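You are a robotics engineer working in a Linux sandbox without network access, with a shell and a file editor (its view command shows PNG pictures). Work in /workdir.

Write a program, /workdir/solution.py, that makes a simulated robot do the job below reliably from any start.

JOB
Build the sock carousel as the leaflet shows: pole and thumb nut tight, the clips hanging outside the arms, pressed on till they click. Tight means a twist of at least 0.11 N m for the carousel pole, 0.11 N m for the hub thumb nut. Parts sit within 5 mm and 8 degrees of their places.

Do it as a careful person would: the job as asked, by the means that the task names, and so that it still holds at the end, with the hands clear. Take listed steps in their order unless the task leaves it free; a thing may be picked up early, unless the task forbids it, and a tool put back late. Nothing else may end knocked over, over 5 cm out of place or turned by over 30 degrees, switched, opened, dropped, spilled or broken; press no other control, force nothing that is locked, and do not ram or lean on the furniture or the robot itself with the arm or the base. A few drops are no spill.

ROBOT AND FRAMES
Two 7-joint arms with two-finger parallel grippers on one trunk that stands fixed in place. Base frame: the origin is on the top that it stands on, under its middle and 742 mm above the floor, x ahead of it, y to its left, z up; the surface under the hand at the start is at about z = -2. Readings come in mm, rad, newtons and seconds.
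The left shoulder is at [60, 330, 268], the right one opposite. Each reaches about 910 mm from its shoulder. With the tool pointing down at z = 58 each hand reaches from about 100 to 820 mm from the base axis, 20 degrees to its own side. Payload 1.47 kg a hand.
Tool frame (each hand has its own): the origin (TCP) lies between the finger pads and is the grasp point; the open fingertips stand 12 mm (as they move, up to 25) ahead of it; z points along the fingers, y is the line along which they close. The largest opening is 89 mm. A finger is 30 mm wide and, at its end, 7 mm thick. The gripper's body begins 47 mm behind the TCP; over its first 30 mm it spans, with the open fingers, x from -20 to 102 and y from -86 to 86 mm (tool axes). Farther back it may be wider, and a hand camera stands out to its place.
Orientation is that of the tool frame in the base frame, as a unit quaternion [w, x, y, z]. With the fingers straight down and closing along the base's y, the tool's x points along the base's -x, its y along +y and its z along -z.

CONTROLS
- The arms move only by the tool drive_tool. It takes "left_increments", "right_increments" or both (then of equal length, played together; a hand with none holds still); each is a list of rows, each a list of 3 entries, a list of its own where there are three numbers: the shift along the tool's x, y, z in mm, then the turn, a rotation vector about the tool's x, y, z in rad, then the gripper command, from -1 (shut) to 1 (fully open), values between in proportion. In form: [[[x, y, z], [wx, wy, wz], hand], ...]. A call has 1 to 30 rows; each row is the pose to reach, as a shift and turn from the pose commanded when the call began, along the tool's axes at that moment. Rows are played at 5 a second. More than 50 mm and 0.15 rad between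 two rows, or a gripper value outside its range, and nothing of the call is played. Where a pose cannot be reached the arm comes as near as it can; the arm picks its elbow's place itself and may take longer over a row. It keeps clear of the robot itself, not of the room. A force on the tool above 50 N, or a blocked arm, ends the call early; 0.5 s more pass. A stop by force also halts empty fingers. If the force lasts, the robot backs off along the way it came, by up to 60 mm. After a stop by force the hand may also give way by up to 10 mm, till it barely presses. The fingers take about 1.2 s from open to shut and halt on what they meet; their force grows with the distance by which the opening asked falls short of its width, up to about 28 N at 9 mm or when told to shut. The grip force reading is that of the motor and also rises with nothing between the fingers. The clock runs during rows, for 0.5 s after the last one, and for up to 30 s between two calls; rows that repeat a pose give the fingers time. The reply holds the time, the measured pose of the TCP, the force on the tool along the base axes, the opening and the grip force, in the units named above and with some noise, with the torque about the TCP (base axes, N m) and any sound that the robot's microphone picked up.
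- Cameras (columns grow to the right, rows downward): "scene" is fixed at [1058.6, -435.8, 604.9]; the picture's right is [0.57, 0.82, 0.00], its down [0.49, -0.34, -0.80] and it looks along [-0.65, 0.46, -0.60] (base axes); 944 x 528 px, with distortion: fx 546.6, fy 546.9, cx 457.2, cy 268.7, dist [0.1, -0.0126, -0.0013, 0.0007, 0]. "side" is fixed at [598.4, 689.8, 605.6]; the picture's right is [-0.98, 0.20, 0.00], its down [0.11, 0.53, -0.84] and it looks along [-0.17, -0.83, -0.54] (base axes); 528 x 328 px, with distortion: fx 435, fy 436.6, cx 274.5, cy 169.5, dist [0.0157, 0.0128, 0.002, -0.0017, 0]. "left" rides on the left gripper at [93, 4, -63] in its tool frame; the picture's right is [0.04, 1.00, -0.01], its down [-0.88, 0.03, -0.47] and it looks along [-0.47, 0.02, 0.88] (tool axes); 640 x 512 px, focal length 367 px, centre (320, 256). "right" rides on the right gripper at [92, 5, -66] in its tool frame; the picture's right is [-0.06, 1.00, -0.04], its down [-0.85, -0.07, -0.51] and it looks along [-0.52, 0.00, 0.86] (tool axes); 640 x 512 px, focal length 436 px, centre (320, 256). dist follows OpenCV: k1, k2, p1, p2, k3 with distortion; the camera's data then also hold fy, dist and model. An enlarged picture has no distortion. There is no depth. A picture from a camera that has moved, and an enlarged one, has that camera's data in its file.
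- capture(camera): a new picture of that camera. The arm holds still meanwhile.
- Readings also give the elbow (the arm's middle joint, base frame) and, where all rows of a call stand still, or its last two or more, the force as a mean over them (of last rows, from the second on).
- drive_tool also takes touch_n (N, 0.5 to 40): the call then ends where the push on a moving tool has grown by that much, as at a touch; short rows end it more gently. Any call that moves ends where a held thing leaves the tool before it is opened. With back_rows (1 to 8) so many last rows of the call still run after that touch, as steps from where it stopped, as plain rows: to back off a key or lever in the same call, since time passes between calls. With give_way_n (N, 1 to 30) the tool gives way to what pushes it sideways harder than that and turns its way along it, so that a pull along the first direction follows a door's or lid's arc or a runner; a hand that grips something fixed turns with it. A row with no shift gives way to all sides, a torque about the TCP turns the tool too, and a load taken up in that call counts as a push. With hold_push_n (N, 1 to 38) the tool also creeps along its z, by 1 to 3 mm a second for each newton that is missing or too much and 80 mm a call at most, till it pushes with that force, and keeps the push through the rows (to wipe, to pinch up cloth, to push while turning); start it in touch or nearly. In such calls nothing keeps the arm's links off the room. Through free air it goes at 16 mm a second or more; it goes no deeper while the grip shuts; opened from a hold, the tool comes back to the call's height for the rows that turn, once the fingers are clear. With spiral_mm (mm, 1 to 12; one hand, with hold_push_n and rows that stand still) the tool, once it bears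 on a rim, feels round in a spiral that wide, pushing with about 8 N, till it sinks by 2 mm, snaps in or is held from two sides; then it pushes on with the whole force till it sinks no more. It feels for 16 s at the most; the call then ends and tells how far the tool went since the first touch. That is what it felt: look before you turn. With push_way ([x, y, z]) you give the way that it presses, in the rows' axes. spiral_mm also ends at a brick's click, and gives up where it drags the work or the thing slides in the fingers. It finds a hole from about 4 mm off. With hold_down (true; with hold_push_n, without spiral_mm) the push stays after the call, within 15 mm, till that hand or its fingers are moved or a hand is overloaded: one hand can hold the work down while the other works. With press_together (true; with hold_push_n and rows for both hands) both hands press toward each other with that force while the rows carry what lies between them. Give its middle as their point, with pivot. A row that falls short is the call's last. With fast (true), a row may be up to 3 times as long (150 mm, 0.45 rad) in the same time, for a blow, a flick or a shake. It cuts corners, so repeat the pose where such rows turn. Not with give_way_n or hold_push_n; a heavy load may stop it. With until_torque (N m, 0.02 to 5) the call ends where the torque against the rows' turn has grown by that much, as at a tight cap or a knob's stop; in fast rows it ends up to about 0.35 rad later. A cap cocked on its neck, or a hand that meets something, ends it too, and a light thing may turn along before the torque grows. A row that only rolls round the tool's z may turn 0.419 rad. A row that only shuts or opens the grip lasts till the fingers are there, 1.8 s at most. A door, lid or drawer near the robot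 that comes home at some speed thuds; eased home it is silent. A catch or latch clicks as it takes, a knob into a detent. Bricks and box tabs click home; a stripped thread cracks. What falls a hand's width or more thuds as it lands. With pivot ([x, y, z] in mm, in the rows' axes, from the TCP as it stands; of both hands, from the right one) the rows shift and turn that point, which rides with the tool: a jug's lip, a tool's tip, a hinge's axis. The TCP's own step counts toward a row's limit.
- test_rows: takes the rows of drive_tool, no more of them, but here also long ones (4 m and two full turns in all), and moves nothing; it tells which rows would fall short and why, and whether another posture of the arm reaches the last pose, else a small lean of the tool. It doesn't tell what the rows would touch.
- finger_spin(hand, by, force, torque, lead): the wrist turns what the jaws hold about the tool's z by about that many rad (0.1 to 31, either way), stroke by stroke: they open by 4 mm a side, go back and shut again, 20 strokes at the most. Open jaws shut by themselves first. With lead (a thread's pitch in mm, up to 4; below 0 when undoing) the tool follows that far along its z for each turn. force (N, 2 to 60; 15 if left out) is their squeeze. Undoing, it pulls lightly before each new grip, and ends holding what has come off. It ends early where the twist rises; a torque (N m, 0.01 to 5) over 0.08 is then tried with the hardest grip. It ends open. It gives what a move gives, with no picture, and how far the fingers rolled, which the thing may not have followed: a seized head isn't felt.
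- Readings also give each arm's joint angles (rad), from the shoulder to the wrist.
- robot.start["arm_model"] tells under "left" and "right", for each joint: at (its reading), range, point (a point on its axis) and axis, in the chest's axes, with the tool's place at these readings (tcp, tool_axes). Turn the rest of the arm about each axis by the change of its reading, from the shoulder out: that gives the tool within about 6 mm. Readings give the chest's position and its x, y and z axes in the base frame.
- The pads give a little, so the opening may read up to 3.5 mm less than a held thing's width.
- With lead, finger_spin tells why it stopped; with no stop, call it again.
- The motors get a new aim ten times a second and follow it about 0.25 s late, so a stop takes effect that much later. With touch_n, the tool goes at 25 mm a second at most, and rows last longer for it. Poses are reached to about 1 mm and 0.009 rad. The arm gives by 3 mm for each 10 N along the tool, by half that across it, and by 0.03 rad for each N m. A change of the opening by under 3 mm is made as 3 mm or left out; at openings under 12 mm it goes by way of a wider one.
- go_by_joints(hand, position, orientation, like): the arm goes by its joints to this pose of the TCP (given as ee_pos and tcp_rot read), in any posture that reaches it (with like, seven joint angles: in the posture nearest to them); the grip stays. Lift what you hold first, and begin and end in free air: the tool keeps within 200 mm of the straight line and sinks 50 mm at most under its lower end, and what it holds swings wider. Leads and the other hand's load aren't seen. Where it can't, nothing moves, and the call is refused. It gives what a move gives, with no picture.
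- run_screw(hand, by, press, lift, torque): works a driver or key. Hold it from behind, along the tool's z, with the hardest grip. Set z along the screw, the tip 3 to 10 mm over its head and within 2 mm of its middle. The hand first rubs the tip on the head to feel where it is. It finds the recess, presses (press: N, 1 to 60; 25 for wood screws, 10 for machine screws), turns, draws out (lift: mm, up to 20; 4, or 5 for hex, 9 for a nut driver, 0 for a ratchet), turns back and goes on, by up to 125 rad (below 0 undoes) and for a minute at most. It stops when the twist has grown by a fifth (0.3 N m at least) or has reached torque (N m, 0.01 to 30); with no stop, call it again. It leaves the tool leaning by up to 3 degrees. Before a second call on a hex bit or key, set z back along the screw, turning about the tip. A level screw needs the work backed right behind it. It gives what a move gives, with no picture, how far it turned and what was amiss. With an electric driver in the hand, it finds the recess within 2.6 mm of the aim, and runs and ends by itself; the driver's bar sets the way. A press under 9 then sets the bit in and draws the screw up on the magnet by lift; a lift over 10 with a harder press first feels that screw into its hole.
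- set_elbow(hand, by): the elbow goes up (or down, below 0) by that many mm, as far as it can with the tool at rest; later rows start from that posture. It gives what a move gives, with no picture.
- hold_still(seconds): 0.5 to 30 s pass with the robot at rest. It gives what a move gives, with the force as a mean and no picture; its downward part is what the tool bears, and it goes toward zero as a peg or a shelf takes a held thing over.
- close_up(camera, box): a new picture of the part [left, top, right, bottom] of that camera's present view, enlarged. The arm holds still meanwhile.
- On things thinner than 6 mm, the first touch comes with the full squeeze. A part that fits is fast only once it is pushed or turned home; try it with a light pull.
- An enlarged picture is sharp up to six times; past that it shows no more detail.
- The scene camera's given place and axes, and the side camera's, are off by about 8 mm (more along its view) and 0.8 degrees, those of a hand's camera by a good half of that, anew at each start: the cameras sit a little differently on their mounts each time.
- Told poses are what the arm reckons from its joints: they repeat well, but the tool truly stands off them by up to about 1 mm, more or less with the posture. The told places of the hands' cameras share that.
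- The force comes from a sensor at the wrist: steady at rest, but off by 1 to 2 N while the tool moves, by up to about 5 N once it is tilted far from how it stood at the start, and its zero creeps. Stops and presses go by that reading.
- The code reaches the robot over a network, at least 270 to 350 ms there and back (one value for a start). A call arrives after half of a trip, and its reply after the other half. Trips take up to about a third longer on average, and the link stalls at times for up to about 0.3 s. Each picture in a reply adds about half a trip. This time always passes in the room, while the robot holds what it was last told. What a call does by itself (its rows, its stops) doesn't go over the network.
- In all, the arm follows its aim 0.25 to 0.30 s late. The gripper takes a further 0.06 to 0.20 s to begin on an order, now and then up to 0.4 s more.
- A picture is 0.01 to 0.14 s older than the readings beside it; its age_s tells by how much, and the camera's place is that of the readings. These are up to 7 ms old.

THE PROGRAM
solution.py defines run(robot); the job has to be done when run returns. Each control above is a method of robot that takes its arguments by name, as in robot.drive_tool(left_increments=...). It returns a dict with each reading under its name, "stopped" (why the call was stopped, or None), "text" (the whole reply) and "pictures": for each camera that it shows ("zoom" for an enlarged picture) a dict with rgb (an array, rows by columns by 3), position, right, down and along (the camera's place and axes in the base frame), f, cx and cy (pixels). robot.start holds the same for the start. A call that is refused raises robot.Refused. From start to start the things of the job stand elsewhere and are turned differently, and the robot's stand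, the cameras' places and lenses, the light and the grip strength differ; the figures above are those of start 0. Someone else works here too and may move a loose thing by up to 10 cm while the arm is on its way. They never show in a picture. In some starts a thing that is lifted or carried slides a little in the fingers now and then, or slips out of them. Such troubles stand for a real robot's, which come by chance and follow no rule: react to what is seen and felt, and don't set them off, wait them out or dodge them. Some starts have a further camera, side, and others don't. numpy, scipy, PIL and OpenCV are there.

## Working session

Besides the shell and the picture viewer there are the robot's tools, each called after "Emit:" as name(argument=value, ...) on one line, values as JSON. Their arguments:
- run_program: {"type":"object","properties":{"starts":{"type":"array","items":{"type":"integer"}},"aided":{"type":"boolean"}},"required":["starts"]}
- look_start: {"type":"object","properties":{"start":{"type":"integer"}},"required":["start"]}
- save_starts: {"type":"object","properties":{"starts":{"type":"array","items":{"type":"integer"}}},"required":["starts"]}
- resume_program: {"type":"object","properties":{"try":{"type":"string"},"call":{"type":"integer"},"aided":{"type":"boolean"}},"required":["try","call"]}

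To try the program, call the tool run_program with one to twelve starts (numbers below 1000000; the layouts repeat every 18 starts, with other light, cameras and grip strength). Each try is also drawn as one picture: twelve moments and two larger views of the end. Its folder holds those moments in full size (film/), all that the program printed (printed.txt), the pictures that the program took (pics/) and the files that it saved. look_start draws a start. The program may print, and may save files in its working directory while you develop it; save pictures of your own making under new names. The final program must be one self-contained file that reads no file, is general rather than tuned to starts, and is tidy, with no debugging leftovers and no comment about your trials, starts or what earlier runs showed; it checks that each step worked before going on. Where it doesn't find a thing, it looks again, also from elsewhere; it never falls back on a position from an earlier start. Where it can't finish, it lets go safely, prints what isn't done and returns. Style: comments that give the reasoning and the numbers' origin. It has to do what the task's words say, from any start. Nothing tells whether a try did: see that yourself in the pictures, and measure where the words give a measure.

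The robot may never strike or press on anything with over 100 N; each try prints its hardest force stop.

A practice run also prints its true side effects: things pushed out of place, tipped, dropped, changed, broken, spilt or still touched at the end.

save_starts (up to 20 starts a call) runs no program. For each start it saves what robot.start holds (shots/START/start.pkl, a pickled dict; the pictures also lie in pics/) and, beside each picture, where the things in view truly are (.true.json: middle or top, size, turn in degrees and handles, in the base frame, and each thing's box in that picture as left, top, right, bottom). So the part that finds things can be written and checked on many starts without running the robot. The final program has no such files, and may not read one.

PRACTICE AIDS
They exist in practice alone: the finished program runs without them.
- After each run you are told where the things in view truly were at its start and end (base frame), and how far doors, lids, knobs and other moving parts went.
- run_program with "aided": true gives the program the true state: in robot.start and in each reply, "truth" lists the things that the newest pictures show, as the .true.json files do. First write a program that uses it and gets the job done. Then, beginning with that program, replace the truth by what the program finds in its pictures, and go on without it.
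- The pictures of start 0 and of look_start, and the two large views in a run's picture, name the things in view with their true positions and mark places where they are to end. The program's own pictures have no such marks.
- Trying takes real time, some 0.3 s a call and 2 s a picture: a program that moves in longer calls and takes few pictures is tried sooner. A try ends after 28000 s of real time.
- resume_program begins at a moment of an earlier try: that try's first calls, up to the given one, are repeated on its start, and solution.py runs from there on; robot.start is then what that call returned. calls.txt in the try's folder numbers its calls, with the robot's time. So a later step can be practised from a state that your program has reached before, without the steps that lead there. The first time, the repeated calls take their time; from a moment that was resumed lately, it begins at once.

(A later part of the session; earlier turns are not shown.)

```bash
cd /workdir; cat src/a_geom.py src/b_solids.py src/c_kin.py src/d_view.py
```

```text
import itertools
from collections import namedtuple

import cv2
import numpy as np
from scipy import ndimage
from scipy.optimize import least_squares
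from scipy.spatial.transform import Rotation

# --------------------------------------------------------------------------
# Geometry. Poses are 4 x 4 matrices in the base frame; mm and rad throughout.
# --------------------------------------------------------------------------

EX, EY, EZ = np.eye(3)
DEG = np.pi / 180


def unit(v):
    v = np.asarray(v, float)
    return v / np.maximum(np.linalg.norm(v, axis=-1, keepdims=True), 1e-12)


def norm(v):
    return np.linalg.norm(v, axis=-1)


def rot(vec):
    return cv2.Rodrigues(np.asarray(vec, float))[0]


def rotvec(R):
    return Rotation.from_matrix(R).as_rotvec()


def pose(R=None, p=(0, 0, 0)):
    T = np.eye(4)
    if R is not None:
        T[:3, :3] = R
    T[:3, 3] = p
    return T


def shift(x=0.0, y=0.0, z=0.0):
    return pose(None, (x, y, z))


def turn(axis, angle):
    return pose(rot(np.asarray(axis, float) * angle))


def inv(T):
    return pose(T[:3, :3].T, -T[:3, :3].T @ T[:3, 3])


def apply(T, points):
    return np.asarray(points, float) @ T[:3, :3].T + T[:3, 3]


def frame(p, z, x):
    """The pose at p with this z axis and its x axis as near to x as can be."""
    z = unit(z)
    y = np.cross(z, x)
    if norm(y) < 1e-6:
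        y = np.cross(z, np.roll(x, 1) + 0.1)
    y = unit(y)
    return pose(np.column_stack([np.cross(y, z), y, z]), p)


def heading(angle, elevation=0.0):
    return np.array([np.cos(angle) * np.cos(elevation),
                     np.sin(angle) * np.cos(elevation), np.sin(elevation)])


def azimuth(v):
    return np.arctan2(v[1], v[0])


def wrap(angle, period=2 * np.pi):
    return (angle + period / 2) % period - period / 2


def apart(A, B):
    """Distance and angle between two poses."""
    return norm(A[:3, 3] - B[:3, 3]), norm(rotvec(A[:3, :3].T @ B[:3, :3]))


def between(A, B, t):
    w = rotvec(A[:3, :3].T @ B[:3, :3])
    return pose(A[:3, :3] @ rot(w * t), A[:3, 3] + t * (B[:3, 3] - A[:3, 3]))


def nudged(T, step):
    """T after a small shift (step[:3]) and turn (step[3:6]) in its own axes."""
    return T @ pose(rot(step[3:6]), step[:3])


# --------------------------------------------------------------------------
# Solids: boxes and cylinders stand for every part, fixture and gripper, both
# for keeping clear of them and for matching their edges in the pictures.
# --------------------------------------------------------------------------

class Solid:
    """A box, or a cylinder round its z axis, with rounded edges. A hole has no bulk: only its rims are seen."""

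    def __init__(self, T, half, round_=False, fillet=0.0, hole=False):
        self.T, self.half = T, np.asarray(half, float)
        self.round, self.fillet, self.hole = round_, fillet, hole
        reach = np.abs(T[:3, :3]) @ self.half
        self.low, self.high = T[:3, 3] - reach, T[:3, 3] + reach

    def placed(self, T):
        return Solid(T @ self.T, self.half, self.round, self.fillet, self.hole)

    def scaled(self, s):
        return Solid(pose(self.T[:3, :3], self.T[:3, 3] * s), self.half * s, self.round, self.fillet * s, self.hole)

    def distance(self, points):
        """Signed distance of points from the surface."""
        p = np.abs((points - self.T[:3, 3]) @ self.T[:3, :3])
        if self.round:
            d = np.stack([np.hypot(p[..., 0], p[..., 1]), p[..., 2]], -1) - self.half[1:]
        else:
            d = p - self.half
        return norm(np.maximum(d, 0)) + np.minimum(d.max(-1), 0)

    def hides(self, points, eye, grow=0.0):
        """Which of the lines of sight from the points to the eye pass through the solid."""
        R, half = self.T[:3, :3], np.maximum(self.half + grow, 0.01)
        start, way = (points - self.T[:3, 3]) @ R, (eye - points) @ R
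        way = np.where(np.abs(way) < 1e-9, 1e-9, way)
        a, b = (-half - start) / way, (half - start) / way
        enter, leave = np.minimum(a, b).max(1), np.maximum(a, b).min(1)
        if self.round:
            qa = (way[:, :2] ** 2).sum(1)
            qb = (way[:, :2] * start[:, :2]).sum(1)
            root = np.sqrt(np.maximum(qb ** 2 - qa * ((start[:, :2] ** 2).sum(1) - half[0] ** 2), 0))
            enter, leave = np.maximum(enter, (-qb - root) / qa), np.minimum(leave, (-qb + root) / qa)
        return np.maximum(enter, 0) < np.minimum(leave, 1)

    def balls(self, largest, spacing=1.5):
        """Balls (x, y, z, radius) that line the surface from inside."""
        r = min(largest, self.half.min())
        core = self.half - r
        ticks = [np.linspace(-c, c, int(np.ceil(2 * c / (spacing * r) - 1e-6)) + 1) for c in core]
        p = np.stack(np.meshgrid(*ticks, indexing="ij"), -1).reshape(-1, 3)
        p = p[(np.abs(p) > core - 1e-6).any(1)]
        if self.round:
            p[:, :2] *= (np.abs(p[:, :2]).max(1) / np.maximum(norm(p[:, :2]), 1e-9))[:, None]
        return np.column_stack([apply(self.T, p), np.full(len(p), r)])


def box(x, y, z, fillet=0.0, hole=False):
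    """A box from three spans, each (from, to) or a width centred on zero."""
    spans = np.array([sorted(s) if np.ndim(s) else (-s / 2, s / 2) for s in (x, y, z)], float)
    return Solid(shift(*spans.mean(1)), np.diff(spans)[:, 0] / 2, False, fillet, hole)


def rod(diameter, z, fillet=0.0, hole=False):
    return Solid(shift(z=np.mean(z)), (diameter / 2, diameter / 2, abs(z[1] - z[0]) / 2), True, fillet, hole)


def placed(solids, T):
    return [s.placed(T) for s in solids if not s.hole]


def carried(balls, poses):
    """The balls (n, 4) at each of the poses (m, 4, 4), as (m, n, 4)."""
    poses = np.asarray(poses)
    out = np.empty((len(poses), len(balls), 4))
    out[..., :3] = balls[:, :3] @ poses[:, :3, :3].transpose(0, 2, 1) + poses[:, None, :3, 3]
    out[..., 3] = balls[:, 3]
    return out


def room(balls, solids, enough=20.0):
    """For each set of balls in (m, n, 4): its least distance from the solids, capped at enough."""
    least = np.full(len(balls), float(enough))
    if balls.size == 0:
        return least
    centre, radius = balls[..., :3], balls[..., 3]
    low = (centre - radius[..., None]).min(1) - enough
    high = (centre + radius[..., None]).max(1) + enough
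    for s in solids:
        near = np.flatnonzero(((low < s.high) & (high > s.low)).all(1))
        if len(near):
            least[near] = np.minimum(least[near], (s.distance(centre[near]) - radius[near]).min(1))
    return least


def room_between(a, b):
    """Least distance between the balls a (m, n, 4) and b (m or 1, k, 4), for each of the m."""
    pa, pb = a[..., :3], b[..., :3]
    square = (pa ** 2).sum(-1)[:, :, None] + (pb ** 2).sum(-1)[:, None] - 2 * pa @ pb.transpose(0, 2, 1)
    return (np.sqrt(np.maximum(square, 0)) - a[:, :, None, 3] - b[:, None, :, 3]).min((1, 2))


# --------------------------------------------------------------------------
# The robot's own shape and kinematics.
# --------------------------------------------------------------------------

FULL_GAP = 89.0

# Balls round the links of an arm that stands straight up (all joints zero),
# from its shoulder: (joints before it, x, y, z, radius), sized from pictures.
LINK_BALLS = np.array([
    (0, 0, 0, -265, 66), (0, 0, 0, -215, 50), (0, 0, 0, -170, 50), (0, 0, 0, -125, 50),
    (1, 0, 0, -70, 54), (1, 0, 20, 0, 52), (1, 0, -45, 0, 54),
    (2, 0, -40, 65, 52), (2, 0, -15, 125, 54),
    (3, 0, 0, 185, 49), (3, 25, -15, 240, 54), (3, 52, -45, 293, 52), (4, 52, 25, 293, 48),
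    (4, 15, 20, 350, 50), (4, -25, 5, 405, 50),
    (5, -25, 0, 460, 44), (5, -25, 0, 515, 44), (5, -25, 35, 575, 40), (5, -25, 45, 635, 42),
    (6, -30, -15, 635, 44), (6, -101, 0, 610, 44), (6, -101, 0, 665, 44), (7, -101, 0, 720, 43)], float)


def tip_reach(gap):
    """How far the fingertips stand ahead of the TCP. The fingers swing on 55 mm
    links: 12 mm when open, and the full 25 mm at an opening of 18 mm."""
    return np.sqrt(55.0 ** 2 - (gap / 2 - 9.0) ** 2) - 29.9


def finger_solids(gap):
    tip, y = tip_reach(gap), gap / 2
    solids = []
    for side in (-1, 1):
        solids += [box(31, (side * y, side * (y + 7)), (tip - 40, tip), 1.5),
                   box(15, (side * (y + 6), side * (y + 12)), (tip - 40, tip - 8)),
                   box(31, (side * (y + 1), side * (y + 22)), (tip - 56, tip - 38)),
                   box(31, (side * (y + 10), side * (y + 36)), (tip - 72, tip - 46)),
                   box(16, (side * 20, side * (54 + 0.36 * gap)), (-92, tip - 60))]
    return solids


def palm_solids(camera):
    """The gripper's body and, round the given place of its lens, the camera with its bracket."""
    return [box(52, 100, (-80, -47)), box(72, 98, (-135, -75)), box((-55, -30), 33, (-119, -80)),
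            box(28, 28, (-28, 2)).placed(camera), box((10, 68), 12, (-28, -14)).placed(camera @ turn(EZ, np.pi / 2))]


class Chain:
    """One arm's kinematics, from the joint axes that the robot tells at the start."""

    def __init__(self, model, chest):
        self.lo, self.hi = np.array(model["range"]).T
        self.point, self.axis = apply(chest, model["point"]), unit(np.array(model["axis"]) @ chest[:3, :3].T)
        x, _, z = np.array(model["tool_axes"])
        self.tool = chest @ frame(model["tcp"], z, x)
        # Refer everything to the posture with all joints at zero.
        G = self.links(-np.array([model["at"]]))[0]
        self.point = np.array([apply(G[i], self.point[i]) for i in range(7)])
        self.axis = np.array([G[i, :3, :3] @ self.axis[i] for i in range(7)])
        self.tool = G[7] @ self.tool
        self.shoulder = self.point[0]

    def links(self, Q):
        """For postures (m, 7): how the stand and each of the seven links are displaced, (m, 8, 4, 4)."""
        K = np.cross(np.eye(3)[None], self.axis[:, None])
        R = np.eye(3) + np.sin(Q)[..., None, None] * K + (1 - np.cos(Q))[..., None, None] * (K @ K)
        G = np.tile(np.eye(4), (len(Q), 8, 1, 1))
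        G[:, 1:, :3, :3] = R
        G[:, 1:, :3, 3] = self.point - (R @ self.point[..., None])[..., 0]
        for i in range(2, 8):
            G[:, i] = G[:, i - 1] @ G[:, i]
        return G

    def tcp(self, Q):
        return self.links(np.atleast_2d(Q))[:, 7] @ self.tool

    def to_wrist(self, tools):
        """From the shoulder to the wrist, which lies 247 mm behind the TCP."""
        return tools[..., :3, 3] - 247 * tools[..., :3, 2] - self.shoulder

    def balls(self, Q):
        G = self.links(np.atleast_2d(Q))[:, LINK_BALLS[:, 0].astype(int)]
        out = np.empty(G.shape[:2] + (4,))
        out[..., :3] = (G[..., :3, :3] @ (LINK_BALLS[:, 1:4] + self.shoulder)[..., None])[..., 0] + G[..., :3, 3]
        out[..., 3] = LINK_BALLS[:, 4]
        return out

    def solve(self, goals, Q, relax=0.0, steps=24, margin=0.1):
        """Damped least squares from the postures Q to the tool poses. With relax, the spare freedom
        draws the elbow up. Returns the postures and which of them reach, off the joints' stops."""
        Q = np.array(Q, float)
        for step in range(steps):
            G = self.links(Q)
            T = G[:, 7] @ self.tool
            # A length of 300 mm counts like one radian.
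            error = np.hstack([(goals[..., :3, 3] - T[:, :3, 3]) / 300,
                               rotvec(goals[..., :3, :3] @ T[:, :3, :3].transpose(0, 2, 1))])
            if step == steps - 1 or (not relax and np.abs(error).max() < 2e-4):
                break
            axes = (G[:, :7, :3, :3] @ self.axis[..., None])[..., 0]
            points = (G[:, :7, :3, :3] @ self.point[..., None])[..., 0] + G[:, :7, :3, 3]
            Jt = np.concatenate([np.cross(axes, T[:, None, :3, 3] - points) / 300, axes], 2)
            J = Jt.transpose(0, 2, 1)
            wish = np.zeros_like(Q)
            if relax and step < steps - 6:
                wish = relax * (np.clip(Q, self.lo + 0.45, self.hi - 0.45) - Q) * 3
                wish[:, 2] -= relax * Q[:, 2]
            rest = error[..., None] - J @ wish[..., None]
            move = wish + (Jt @ np.linalg.solve(J @ Jt + 4e-4 * np.eye(6), rest))[..., 0]
            Q += move / np.maximum(np.abs(move).max(1, keepdims=True) / 0.6, 1)
            if relax:
                Q[:, ::2] = wrap(Q[:, ::2])
            Q[:, 1::2] = np.clip(Q[:, 1::2], self.lo[1::2], self.hi[1::2])
            # The elbow is straight at 0.4 rad; stay on the bent side of that.
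            Q[:, 3] = np.maximum(Q[:, 3], 0.62)
        inside = ((Q > self.lo + margin) & (Q < self.hi - margin)).all(1)
        return Q, inside & (np.abs(error).max(1) < 2e-3)

    def postures(self, goals):
        """For each of the tool poses: the postures that reach it, the most comfortable first."""
        goals = np.asarray(goals)
        seeds = np.array([(0, 0, 0, 1.7, 0, 1.3, 0), (0, 0, 0, 1.7, 1.5, 1.3, 0), (0, 0, 0, 1.7, -1.5, 1.3, 0),
                          (0, 0, 0, 1.7, 0, -0.8, 0), (0.9, 0, -0.9, 1.9, 0, 1.3, 0), (-0.9, 0, 0.9, 1.9, 0, 1.3, 0)])
        wrist = self.to_wrist(goals)
        Q = np.tile(seeds, (len(goals), 1, 1))
        Q[..., 0] += (np.arctan2(wrist[:, 1], wrist[:, 0]) * self.axis[0, 2])[:, None]
        Q, goal = Q.reshape(-1, 7), np.repeat(goals, len(seeds), 0)
        roll = self.tcp(Q)[:, :3, :3].transpose(0, 2, 1) @ goal[:, :3, :3]
        Q[:, 6] = np.arctan2(roll[:, 1, 0] - roll[:, 0, 1], roll[:, 0, 0] + roll[:, 1, 1]) * self.axis[6, 2]
        Q, good = self.solve(goal, Q, relax=0.15)
        found = []
        for some, ok in zip(Q.reshape(len(goals), -1, 7), good.reshape(len(goals), -1)):
            distinct = []
            for q in sorted(some[ok], key=self.strain):
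                if all(np.abs(q - other).max() > 0.25 for other in distinct):
                    distinct.append(q)
            found.append(distinct)
        return found

    def strain(self, q):
        """How poor a posture is: near a stop, elbow swung out, elbow or wrist nearly straight."""
        near_stop = np.maximum(0.5 - np.minimum(q - self.lo, self.hi - q), 0)
        return (8 * (near_stop ** 2).sum() + 0.3 * q[2] ** 2 + 0.05 * q[4] ** 2
                + 4 * max(1.0 - q[3], 0) ** 2 + 4 * max(0.45 - abs(q[5]), 0) ** 2)


# --------------------------------------------------------------------------
# Pictures.
# --------------------------------------------------------------------------

class View:
    """A hand camera's picture. fix corrects the camera's told place, and white is how it renders grey."""

    def __init__(self, picture, fix=None, white=1.0, blockers=()):
        self.white, self.blockers = white, list(blockers)
        self.f, self.centre = picture["f"], np.array([picture["cx"], picture["cy"]])
        self.rgb = np.ascontiguousarray(picture["rgb"], np.uint8)
        self.size = np.array(self.rgb.shape[1::-1])
        self.told = frame(picture["position"], picture["along"], picture["right"])
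        self.T = self.told if fix is None else self.told @ fix
        self.levels, self.unblocked = {}, None

    @property
    def eye(self):
        return self.T[:3, 3]

    def project(self, points):
        p = (np.asarray(points, float) - self.eye) @ self.T[:3, :3]
        return p[..., :2] / np.maximum(p[..., 2:], 1.0) * self.f + self.centre

    def px_per_mm(self, point):
        return self.f / max((point - self.eye) @ self.T[:3, 2], 20.0)

    def ray(self, pixels):
        p = (np.asarray(pixels, float) - self.centre) / self.f
        return unit(p @ self.T[:3, :2].T + self.T[:3, 2])

    def on_level(self, pixels, z):
        ray = self.ray(pixels)
        return self.eye + ray * (z - self.eye[2]) / np.minimum(ray[..., 2:], -1e-3)

    def contains(self, pixels, border=0):
        return ((pixels >= border) & (pixels < self.size - 1 - border)).all(-1)

    def shows(self, points, others=(), border=0):
        """Which points lie in the picture with no gripper or other solid in front."""
        points = np.atleast_2d(points)
        return self.contains(self.project(points), border) & ~hidden(points, self.eye, [*self.blockers, *others], 0.8)

    def sample(self, pixels, level=0):
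        """Colours at the pixels (n, m, 2), from the picture halved that many times."""
        if level not in self.levels:
            image = self.rgb
            for _ in range(level):
                image = cv2.pyrDown(image)
            self.levels[level] = cv2.GaussianBlur(image.astype(np.uint16) * 256, (0, 0), 0.8)
        where = (pixels / 2 ** level).astype(np.float32)
        colours = cv2.remap(self.levels[level], where, None, cv2.INTER_LINEAR, borderMode=cv2.BORDER_REPLICATE)
        return colours.astype(np.float32) / np.float32(256 * self.white)

    def clear_at(self, pixels):
        """1 for the pixels (n, m, 2) that lie in the picture beside the grippers, else 0."""
        if self.unblocked is None:
            coarse = np.dstack(np.meshgrid(*(np.arange(0, n, 8) for n in self.size)))
            blocked = hidden(self.eye + 2000 * self.ray(coarse.reshape(-1, 2)), self.eye, self.blockers, 2.0)
            self.unblocked = np.float32(~blocked.reshape(coarse.shape[:2]))
        return np.float32(cv2.remap(self.unblocked, np.float32(pixels / 8), None, cv2.INTER_LINEAR) > 0.99)


def hidden(points, eye, solids, grow=0.0):
    out = np.zeros(len(points), bool)
    if len(points):
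        low, high = np.minimum(points.min(0), eye), np.maximum(points.max(0), eye)
        for s in solids:
            if not s.hole and (s.low < high).all() and (s.high > low).all():
                out |= s.hides(points, eye, grow)
    return out
```

```bash
cd /workdir; cat src/e_fit.py src/e_spot.py src/f_parts.py
```

```text
# --------------------------------------------------------------------------
# Matching the edges of a shape to the edges in pictures.
# --------------------------------------------------------------------------

FIXED = 1e-4    # the sigma of a parameter that a fit is to leave alone


class Shape:
    """Solids with sample points every pitch mm along their edges. colour tells, from 0 to 1,
    how well pixel colours suit the thing."""

    def __init__(self, solids, pitch, colour=None):
        self.solids, self.colour = solids, colour
        self.bulk = [s for s in solids if not s.hole]
        rows = [row for k, s in enumerate(solids) for row in self.edge_samples(k, s, pitch)]
        self.core, self.along, self.face_a, self.face_b, self.radius, self.flank, self.owner = (
            np.array(column) for column in zip(*rows))
        self.rim = np.array([solids[k].hole for k in self.owner])
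        low, high = np.min([s.low for s in self.bulk], 0), np.max([s.high for s in self.bulk], 0)
        self.middle, self.size = (low + high) / 2, norm(high - low)

    @staticmethod
    def edge_samples(owner, s, pitch):
        """Rows: the centre of the rounding, the edge's direction, the normals of its two faces,
        the rounding's radius, which flank of a cylinder it is (0 for a true edge), and its solid."""
        def spread(length, least, thinning=6):
            # Long straight edges are thinned out, or they would drown the ends, which alone fix the place along them.
            n = max(least, int(round(min(length / pitch, 7 + length / pitch / thinning))))
            return (np.arange(n) + 0.5) / n * 2 - 1

        core, inward, rows = s.half - s.fillet, -1 if s.hole else 1, []
        if s.round:
            for angle, end in itertools.product(np.pi * spread(2 * np.pi * s.half[0], 16, 1), (-1, 1)):
                out = heading(angle)
                rows.append((out * core[0] + EZ * end * core[2], np.cross(EZ, out), EZ * end, out * inward, s.fillet, 0))
            for t, flank in itertools.product(spread(2 * core[2], 3), () if s.hole else (-1, 1)):
                rows.append((EZ * t * core[2], EZ, EX, EY, s.half[0], flank))
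        else:
            E = np.eye(3)
            for i, j, k in ((0, 2, 1), (1, 2, 0)) if s.hole else ((0, 2, 1), (1, 2, 0), (2, 0, 1)):
                for t, a, b in itertools.product(spread(2 * core[i], 4), (-1, 1), (-1, 1)):
                    rows.append(((E[i] * t * 0.95 + E[j] * a + E[k] * b) * core, E[i], E[j] * a, E[k] * b * inward,
                                 s.fillet, 0))
        R = s.T[:3, :3]
        return [(apply(s.T, c), R @ t, R @ a, R @ b, r, flank, owner) for c, t, a, b, r, flank in rows]

    def contour(self, eye):
        """Where each sample shows as an edge from the eye, the way out of the solid there,
        whether it faces the eye, and whether it is a silhouette and not a crease."""
        sight = unit(eye - self.core)
        a, b = (self.face_a * sight).sum(1) > 0, (self.face_b * sight).sum(1) > 0
        side, corner = unit(np.cross(self.along, sight)), (self.face_a + self.face_b) * np.sqrt(0.5)
        side *= np.where(self.flank != 0, self.flank, np.sign((side * corner).sum(1)))[:, None]
        silhouette = (a != b) | (self.flank != 0)
        facing = np.where(self.rim, (self.face_a * sight).sum(1) > 0.15, a | b | silhouette)
        return self.core + self.radius[:, None] * np.where(silhouette[:, None], side, corner), side, facing, silhouette

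    def visible(self, view, T, others=()):
        """Indices of the samples that show in the view, and which of them border on the background."""
        eye = np.linalg.solve(T[:3, :3], view.eye - T[:3, 3])
        points, side, facing, silhouette = self.contour(eye)
        index = np.flatnonzero(facing)
        for k, s in enumerate(self.solids):
            if not s.hole:
                index = index[~s.hides(points[index], eye, -0.1 - 0.3 * s.fillet) | (self.owner[index] == k)]
        if len(index):
            index = index[view.shows(apply(T, points[index]), others, 3)]
        beside = points[index] + 0.8 * side[index]
        behind = beside + unit(beside - eye) * self.size
        return index, silhouette[index] & ~self.rim[index] & ~hidden(behind, eye, self.bulk)


class Edges:
    """The picture's edges that lie within reach (mm) of a shape's edges, with the shape at T."""

    def __init__(self, view, shape, T, reach, visible):
        self.index, self.outer = visible
        points, side, _, _ = shape.contour(np.linalg.solve(T[:3, :3], view.eye - T[:3, 3]))
        self.points = points[self.index]
        self.pixels = view.project(apply(T, self.points))
        along = unit(view.project(apply(T, self.points + 0.1 * shape.along[self.index])) - self.pixels)
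        outward = view.project(apply(T, self.points + 0.1 * side[self.index])) - self.pixels
        self.normal = along[:, ::-1] * (1, -1)
        self.normal *= np.where((self.normal * outward).sum(1) < 0, -1, 1)[:, None]
        self.scale = view.px_per_mm(apply(T, self.points.mean(0)))
        self.reach = max(reach * self.scale, 1.2)
        level = int(max(0, np.ceil(np.log2(self.reach / 7))))
        count = int(self.reach * 1.5 / 2 ** level) + 4
        across = np.arange(-count, count + 1) * 2.0 ** level
        line = self.pixels[:, None] + across[:, None] * self.normal[:, None]
        left, mid, right = (view.sample(line + t * 2 ** level * along[:, None], level) for t in (-1.5, 0, 1.5))
        colour = (left + mid + right) / 3
        # Contrast is taken relative to the brightness, so that edges in shadow count too.
        light = colour[:, 1:-1].mean(-1) + 60
        step = norm(colour[:, 2:] - colour[:, :-2]) / light
        slant = norm(right - left)[:, 1:-1] / (1.5 * light)
        before, peak, after = step[:, :-2], step[:, 1:-1], step[:, 2:]
        worth = np.sqrt(np.maximum(peak - 1.2 * slant[:, 1:-1] - 0.012, 0)) * ((peak >= before) & (peak > after))
        sharp = worth.copy()
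        if shape.colour is not None:
            suits = shape.colour(colour[self.outer])
            worth[self.outer] *= (0.15 + suits[:, :-4]) * (1.4 - suits[:, 4:])
        at = across[2:-2] + 2 ** level * 0.5 * (before - after) / np.minimum(before - 2 * peak + after, -1e-6)
        worth *= np.exp(-np.minimum((at / self.reach) ** 2, 20))
        best = np.arange(len(worth)), worth.argmax(1)
        self.found = worth[best] > 1e-3
        self.offset = np.where(self.found, at[best], 0)
        self.strength = np.minimum(sharp[best] / 0.25, 1) * self.found

    def weights(self):
        return self.strength * np.where(self.outer, 1.0, 0.5) / (1 + (self.offset / (0.45 * self.reach)) ** 2) ** 2


def align(terms, sigma, reaches, others=(), slack=None):
    """Finds the parameters x, about zero within sigma, that lay the shapes' edges on the pictures'.
    A term is (view, shape, place), where place(x) is the shape's pose as that view sees it.
    Each of the reaches (mm) is one round, from coarse to fine. slack maps views to how far (mm)
    their cameras may stand off their told places; those cameras are moved to where they fit."""
    slack = slack or {}
    n, loose = len(sigma), list(slack)
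    sigma = np.concatenate([sigma, np.repeat([slack[view] for view in loose], 3)])
    x, steps, visible = np.zeros(len(sigma)), np.diag(sigma[:n] * 1e-3), {}
    for count, reach in enumerate(reaches):
        H, g = np.diag(sigma ** -2.0), -x / sigma ** 2
        for k, (view, shape, place) in enumerate(terms):
            T = place(x[:n])
            if count % 3 == 0:
                visible[k] = shape.visible(view, T, others[k] if isinstance(others, dict) else others)
            if len(visible[k][0]) < 4:
                continue
            edges = Edges(view, shape, T, reach, visible[k])
            moved, used = [place(x[:n] + step) for step in steps], list(range(n))
            if view in slack:
                moved += [shift(*-axis * slack[view] * 1e-3) @ T for axis in np.eye(3)]
                used += [n + 3 * loose.index(view) + i for i in range(3)]
            moved = np.array(moved)
            pixels = view.project(edges.points @ moved[:, :3, :3].transpose(0, 2, 1) + moved[:, None, :3, 3])
            J = ((pixels - edges.pixels) * edges.normal).sum(-1) / (sigma[used, None] * 1e-3)
            weighted = J * edges.weights() / edges.reach ** 2
            H[np.ix_(used, used)] += weighted @ J.T
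            g[used] += weighted @ edges.offset
        change = np.linalg.solve(H, g)
        x += change
        for view, move in zip(loose, change[n:].reshape(-1, 3)):
            view.T = shift(*move) @ view.T
    return x[:n]


def about(T, pivot):
    """The function that moves the pose T by six parameters, turning it round its point pivot."""
    there, back = T @ shift(*pivot), shift(*-np.asarray(pivot, float))
    return lambda x: nudged(there, x) @ back


def narrowing(first, last):
    rounds = max(2, int(np.ceil(np.log(first / last) / np.log(1.45))) + 1)
    return [first, *np.geomspace(first, last, rounds)]


def fit(views, shape, T, first=3.0, last=0.4, sigma=(10, 10, 10, 0.3, 0.3, 0.3), others=()):
    """The pose near T, up to about first mm off, at which the shape fits the views."""
    place = about(T, shape.middle)
    return place(align([(view, shape, place) for view in views], sigma, narrowing(first, last), others))


def edge_counts(views, shape, T, within, others):
    """How many of the shape's visible edge samples the pictures bear out, and of how many."""
    met, total = 0.0, 8.0
    for view in views:
        visible = shape.visible(view, T, others)
        if len(visible[0]) >= 4:
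            edges = Edges(view, shape, T, within, visible)
            weight = np.where(edges.outer | shape.rim[edges.index], 1.0, 0.4)
            met += (weight * edges.strength * (np.abs(edges.offset) < edges.reach)).sum()
            total += weight.sum()
    return met, total


def support(views, shape, T, within=0.5, others=()):
    return np.divide(*edge_counts(views, shape, T, within, others))


def overlap(shape, T, solids):
    """How deep the shape at T would reach into the solids."""
    points = apply(T, shape.core)
    return -min([s.distance(points).min() for s in solids] + [0])


def best_fit(views, shape, guesses, first, last, others=(), sigma=(10, 10, 10, 0.3, 0.3, 0.3), mated=False):
    """Fits the shape from each of the guesses: the support and the pose of the fit that explains
    most. The share alone would favour a pose that shows few edges, like a hub upside down.
    Unless it is mated with them, a pose that reaches into the others counts half."""
    fits = [fit(views, shape, T, first, last, sigma, others) for T in guesses]
    met, total = np.array([edge_counts(views, shape, T, last, others) for T in fits]).T
    met *= [0.5 if not mated and overlap(shape, T, others) > 3 else 1 for T in fits]
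    best = np.argmax(met / total * met ** 0.5)
    return met[best] / total[best], fits[best]


# --------------------------------------------------------------------------
# Spotting things anywhere on the table. The pictures are laid over each other
# on level planes; an outline comes out sharp only on the plane where it lies.
# --------------------------------------------------------------------------

def level_map(views, colour, origin, cells, step, least):
    """Three maps of a plane that at least so many views show: two hold the direction of the
    edges there, as a vector at twice their angle, and the third how well the colour suits."""
    x, y = np.meshgrid(*(np.arange(n, dtype=np.float32) * step for n in cells))
    slope, suits, count = np.zeros(x.shape + (3,), np.complex64), np.zeros_like(x), np.zeros_like(x)
    for view in views:
        pixels = view.project(origin + np.dstack([x, y, 0 * x]))
        seen = cv2.erode(view.clear_at(pixels), None)
        if seen.any():
            rows, columns = np.nonzero(seen)
            area = np.s_[rows.min():rows.max() + 1, columns.min():columns.max() + 1]
            coarse = np.log2(step * view.f / (view.eye[2] - origin[2]))
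            rgb = view.sample(pixels[area], int(max(0, coarse - 0.3)))
            change = cv2.Sobel(rgb, -1, 1, 0) + 1j * cv2.Sobel(rgb, -1, 0, 1)
            slope[area] += change * (seen[area] / (4 * rgb[..., 1] + 240))[..., None]
            suits[area] += colour(rgb) * seen[area]
            count += seen
    share = (count >= least) / np.maximum(count, 1)
    doubled = (slope ** 2).sum(-1) * share ** 2
    # A step of a tenth in brightness counts about half as much as the strongest.
    doubled /= np.abs(doubled) + 0.012
    return np.dstack([doubled.real, doubled.imag, suits * share]).astype(np.float32)


def stencil(outline, angle, step):
    """What level_map shows of a solid's outline turned by the angle, weighted to score 1 at a perfect match."""
    reach = int(norm(outline.half[:2]) / step) + 5
    x, y = np.meshgrid(*[np.arange(-reach, reach + 1) * step] * 2)
    cells_out = outline.placed(turn(EZ, angle)).distance(np.dstack([x, y, 0 * x])) / step
    down, across = np.gradient(cells_out)
    line, inside, around = np.exp(-(cells_out / 0.8) ** 2), cells_out < -0.5, (cells_out > 1) & (cells_out < 4)
    doubled = line * (across + 1j * down) ** 2 / line.sum()
    return np.float32(np.dstack([doubled.real, doubled.imag, inside / inside.sum() - 0.5 * around / around.sum()]) / 2)


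def spots(views, colour, size, levels, around, radius, most, step=2.0, least=2):
    """The likeliest places within the radius for a level rectangle of that size (length, width),
    or a disc (diameter,), the best first: (score, pose of its middle)."""
    outline = box(*size, 1000) if len(size) == 2 else rod(*size, (-500, 500))
    angles = np.arange(0, np.pi, 5 * step / size[0]) if len(size) == 2 else [0.0]
    stencils = [stencil(outline, angle, step) for angle in angles]
    corner, cells = np.asarray(around[:2]) - radius, (2 * np.broadcast_to(radius, 2) / step).astype(int)
    best, which = np.zeros(cells[::-1], np.float32), np.zeros(cells[::-1], int)
    for i, z in enumerate(levels):
        rim = len(stencils[0]) // 2
        maps = np.pad(level_map(views, colour, np.append(corner, z), cells, step, least), [(rim, rim)] * 2 + [(0, 0)])
        for j, pattern in enumerate(stencils):
            score = cv2.matchTemplate(maps, pattern, cv2.TM_CCORR)
            which[score > best] = i * len(angles) + j
            np.maximum(best, score, out=best)
    peaks = np.argwhere((best == ndimage.maximum_filter(best, int(min(size) / step) | 1)) & (best > 0.1))
    found = []
    for row, column in sorted(peaks, key=lambda cell: -best[tuple(cell)]):
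        i, j = divmod(which[row, column], len(angles))
        T = shift(*corner + (column * step, row * step), levels[i]) @ turn(EZ, angles[j])
        if all(outline.placed(other).distance(T[:3, 3]) > 0 for _, other in found):
            found.append((best[row, column], T))
        if len(found) == most:
            break
    return found


# --------------------------------------------------------------------------
# The parts. Sizes are measured from close pictures of a full-size kit; each
# kit has one scale for all of them, which is measured anew at the start.
# --------------------------------------------------------------------------

def ramp(x, low, high):
    return np.clip((x - low) / (high - low), 0, 1)


# How well colours suit a material, from 0 to 1. Red over blue is about 1.4 for the
# board and 2.7 or more for the orange plastic; the added counts damp the grain.

def wooden(rgb):
    warmth = (rgb[..., 0] + 6) / (rgb[..., 2] + 6)
    return ramp(warmth, 1.18, 1.32) * ramp(warmth, 3.0, 2.4)


def orange(rgb):
    return ramp((rgb[..., 0] + 6) / (rgb[..., 2] + 6), 1.9, 2.6)


def teal(rgb):
    return ramp((rgb[..., 1] + 6) / (rgb[..., 0] + 6), 1.15, 1.4)


def grey(rgb):
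    r, g, b = np.moveaxis(rgb + 12, -1, 0)
    return ramp(np.minimum(np.minimum(r, g), b) / np.maximum(np.maximum(r, g), b), 0.68, 0.84)


def pale(rgb):
    return grey(rgb) * ramp(rgb[..., 2], 20, 220)


def dark(rgb):
    return grey(rgb) * ramp(rgb[..., 1], 160, 60)


Grasp = namedtuple("Grasp", "T width cost")

# A way to lie: the size of the face that shows from above, how high over the
# table that face may be, and the poses that the part may have, seen from it.
Lie = namedtuple("Lie", "size heights poses")


def lie(size, heights, middle, depth, ups, along=EX, turns=(0, 180), slopes=(0,)):
    """The part's point middle is depth under the face, one of its axes ups is up, and along is the face's length."""
    return Lie(size, heights, [shift(z=-depth) @ turn(EZ, angle * DEG) @ turn(EY, slope * DEG) @ inv(frame(middle, up, along))
                               for up in ups for angle in turns for slope in slopes])


class Kind:
    """A kind of part, in its own frame: z is up when it is fitted, and the origin is where it seats.
    round_ says that its turn about z does not matter. Each of the pinches is a box between two
    faces that the pads may close on, along the box's y. proof is the least share of its edges
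    that pictures must bear out."""

    def __init__(self, name, count, scale, solids, colour, pinches, lies, round_=False, pitch=2.0, proof=0.5):
        self.name, self.count, self.round, self.proof = name, count, round_, proof
        self.shape = Shape([s.scaled(scale) for s in solids], pitch, colour)
        self.solids = self.shape.bulk
        self.balls = np.vstack([Solid(s.T, np.maximum(s.half, 4), s.round).balls(10) for s in self.solids])
        self.lies = [Lie(np.multiply(size, scale), np.multiply(heights, scale),
                         [pose(T[:3, :3], T[:3, 3] * scale) for T in poses]) for size, heights, poses in lies]
        rows = sorted((row for pinch, cost in pinches for row in self.grasps_on(pinch.scaled(scale), cost)),
                      key=lambda row: row[2])
        self.grasps = [Grasp(*row) for row in rows]

    def twins(self, T):
        """The poses that are as good as T."""
        return [T @ turn(EZ, angle) for angle in np.arange(0, 360 if self.round else 1, 22.5) * DEG]

    def grasps_on(self, pinch, cost):
        """Rows of (tool pose, width, cost). Good grasps have much of the pads on the part,
        come from above, and lie near the line along which the part is pushed home."""
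        width, half = 2 * pinch.half[1], pinch.half
        tip = tip_reach(width)
        face = np.array(list(itertools.product(np.linspace(-1, 1, 21), [0], np.linspace(-1, 1, 21)))) * half
        gripper = np.vstack([s.balls(12) for s in finger_solids(width + 2) + palm_solids(shift(z=-500))])
        sites = [np.linspace(-1, 1, int(h / 9) + 1) * (h - 12) if h > 20 else [0] for h in half[::2]]
        rows = []
        for x, z, angle, depth, aside in itertools.product(
                *sites, np.arange(0, 181 if self.round else 360, 15) * DEG, (-2, -0.5, 1, 2.5, 4, 6, 10, 16),
                [0] if half[::2].max() > 20 else (0, -9, 9, -12, 12)):
            tool = shift(x, 0, z) @ turn(EY, angle + np.pi) @ shift(aside, 0, depth - tip)
            p = apply(inv(tool), face)
            touching = face[(np.abs(p[:, 0]) < 14) & (p[:, 2] < tip - 1) & (p[:, 2] > tip - 34)]
            bite = min(np.ptp(touching[:, ::2], axis=0) / np.minimum(2 * half[::2], 14)) if len(touching) else 0
            # A round part must be held past its middle, or it would be squeezed out.
            if bite > 0.29 and (not self.round or np.ptp(touching[:, 0]) > 1.7 * half[0]):
                tool, touching = pinch.T @ tool, apply(pinch.T, touching)
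                lever, spread = norm(touching.mean(0)[:2]), norm(touching - touching.mean(0)).mean()
                area = len(touching) / len(face) * 4 * half[0] * half[2]
                slant = np.arccos(np.clip(-tool[2, 2], -1, 1))
                rows += [(tool @ turn(EZ, flip), width, cost + lever / 60 + 1 / spread + 2 / np.sqrt(area) + 0.4 * slant
                          + 0.2 / min(bite, 1) + 0.02 * abs(aside) + 0.005 * depth) for flip in (0, np.pi)]
        free = room(carried(gripper, [row[0] for row in rows]), self.solids, 2) > 0
        return [row for row, ok in zip(rows, free) if ok]


def hub_solids():
    sockets = [box((13.85, 22.15), 8.3, (5, 20), hole=True).placed(turn(EZ, k * np.pi / 3)) for k in range(6)]
    return [rod(56, (0, 20)), rod(8.4, (0, 20), hole=True), *sockets]


def base_solids():
    return [rod(136, (0, 10.75), 2.3), rod(28, (15.7, 15.8)), rod(24, (24.8, 25.8)), rod(8, (25, 38.9)),
            rod(6, (39.4, 39.9))]


def make_kinds(scale):
    return {kind.name: kind for kind in (
        Kind("base", 1, scale, base_solids(), grey, [], [lie([136], [11, 21], 5 * EZ, 5, [EZ], turns=[0])],
             round_=True, pitch=3.0, proof=0.4),
        Kind("hub", 1, scale, hub_solids(), orange, [(box(4, 56, (0, 20)), 0)],
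             [lie([56], [20, 30], 10 * EZ, 10, [EZ, -EZ], turns=(0, 20, 40)),
              lie([56, 20], [33, 43], 10 * EZ, 5, [EY])], round_=True),
        Kind("cover", 1, scale, [rod(56, (0, 3.45), 0.8), rod(22, (2.5, 11.2), 0.5), rod(8.4, (0, 11.2), hole=True)],
             orange, [(box(4, 22, (3.5, 11.2)), 0), (box(4, 56, (0, 3.45)), 0)],
             [lie([56], [4, 13, 21], 2 * EZ, 1, [EZ, -EZ], turns=[0])], round_=True),
        Kind("nut", 1, scale, [rod(30, (4.3, 15), 0.8), rod(20, (0, 5.3), 0.3), rod(9, (0, 15), hole=True)],
             dark, [(box(4, 30, (4.3, 15)), 0), (box(4, 20, (0, 4.3)), 0.5)],
             [lie([30], [11, 17, 23], 10 * EZ, 3, [EZ, -EZ], turns=(0, 90), slopes=(-22, 0, 22)),
              lie([30, 12], [20, 30], 9 * EZ, 5, [EY])], round_=True),
        Kind("pole", 1, scale, [rod(18, (0, 169.7), 0.5), rod(7.8, (168, 222.7), 0.9)], grey, [(box(10, 18, (50, 140)), 0)],
             [lie([168, 18], [9, 19, 28], 84 * EZ, 0, [EX], EZ, slopes=(-5, 0, 5))], round_=True, proof=0.4),
        Kind("arm", 6, scale, [box((-4, 95), 12, (0, 10), 1.1), box(8, 8, (-15, 1), 0.3),
                               box((85.5, 90.5), 5, (9, 17), 0.3)], pale,
             [(box((4, 94), 12, (0, 10)), 0), (box((10, 82), 10, 12).placed(shift(z=5) @ turn(EX, np.pi / 2)), 0),
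              (box(8, 8, (-15, 0)).placed(turn(EZ, np.pi / 2)), 2), (box(8, 8, (-15, 0)), 2)],
             [lie([99, 12], [11, 20, 29, 38, 47], (45.5, 0, 5), 4, [EZ, EY, -EY, -EZ], slopes=(-12, 0, 12))]),
        Kind("clip", 6, scale, [box((-7, 23), 14, (8.3, 13), 0.8), box(14, 14, (0, 9.3), 0.5),
                                box((9.4, 13.1), 12.2, (-15, 9.3), 0.4), box((18.4, 22.2), 12.2, (-15, 9.3), 0.4),
                                box((9.4, 22.2), 12.2, (-32, -14), 0.4), box((11, 21), 11, (-44, -31), 1.5)], teal,
             [(box(14, 30, (0, 13)).placed(shift(8) @ turn(EZ, np.pi / 2)), 0), (box((-7, 15), 14, (0, 13)), 0.2),
              (box(12.2, 12.8, (-32, -10)).placed(shift(15.8) @ turn(EZ, np.pi / 2)), 1.5),
              (box((9.4, 22.2), 12.2, (-32, -10)), 1.5)],
             [lie([30, 14], [57, 65, 73], (8, 0, 13), 0, [EZ]),
              lie([55, 14], [12, 22], (15.8, 0, -15), 6, [EY, -EY, -EX], EZ)], proof=0.4))}


class Part:
    """One part. It is loose, then held, set on its seat, made fast, and fitted once pictures
    show it in its place. From "set" on, seat is that place as seen from the part parent."""

    def __init__(self, kind, T, state="loose"):
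        self.kind, self.T, self.state = kind, T, state
        self.parent, self.seat, self.taken_from, self.tries = None, None, T, 0

    @property
    def middle(self):
        return apply(self.T, self.kind.shape.middle)

    def solids(self):
        return placed(self.kind.solids, self.T)
```

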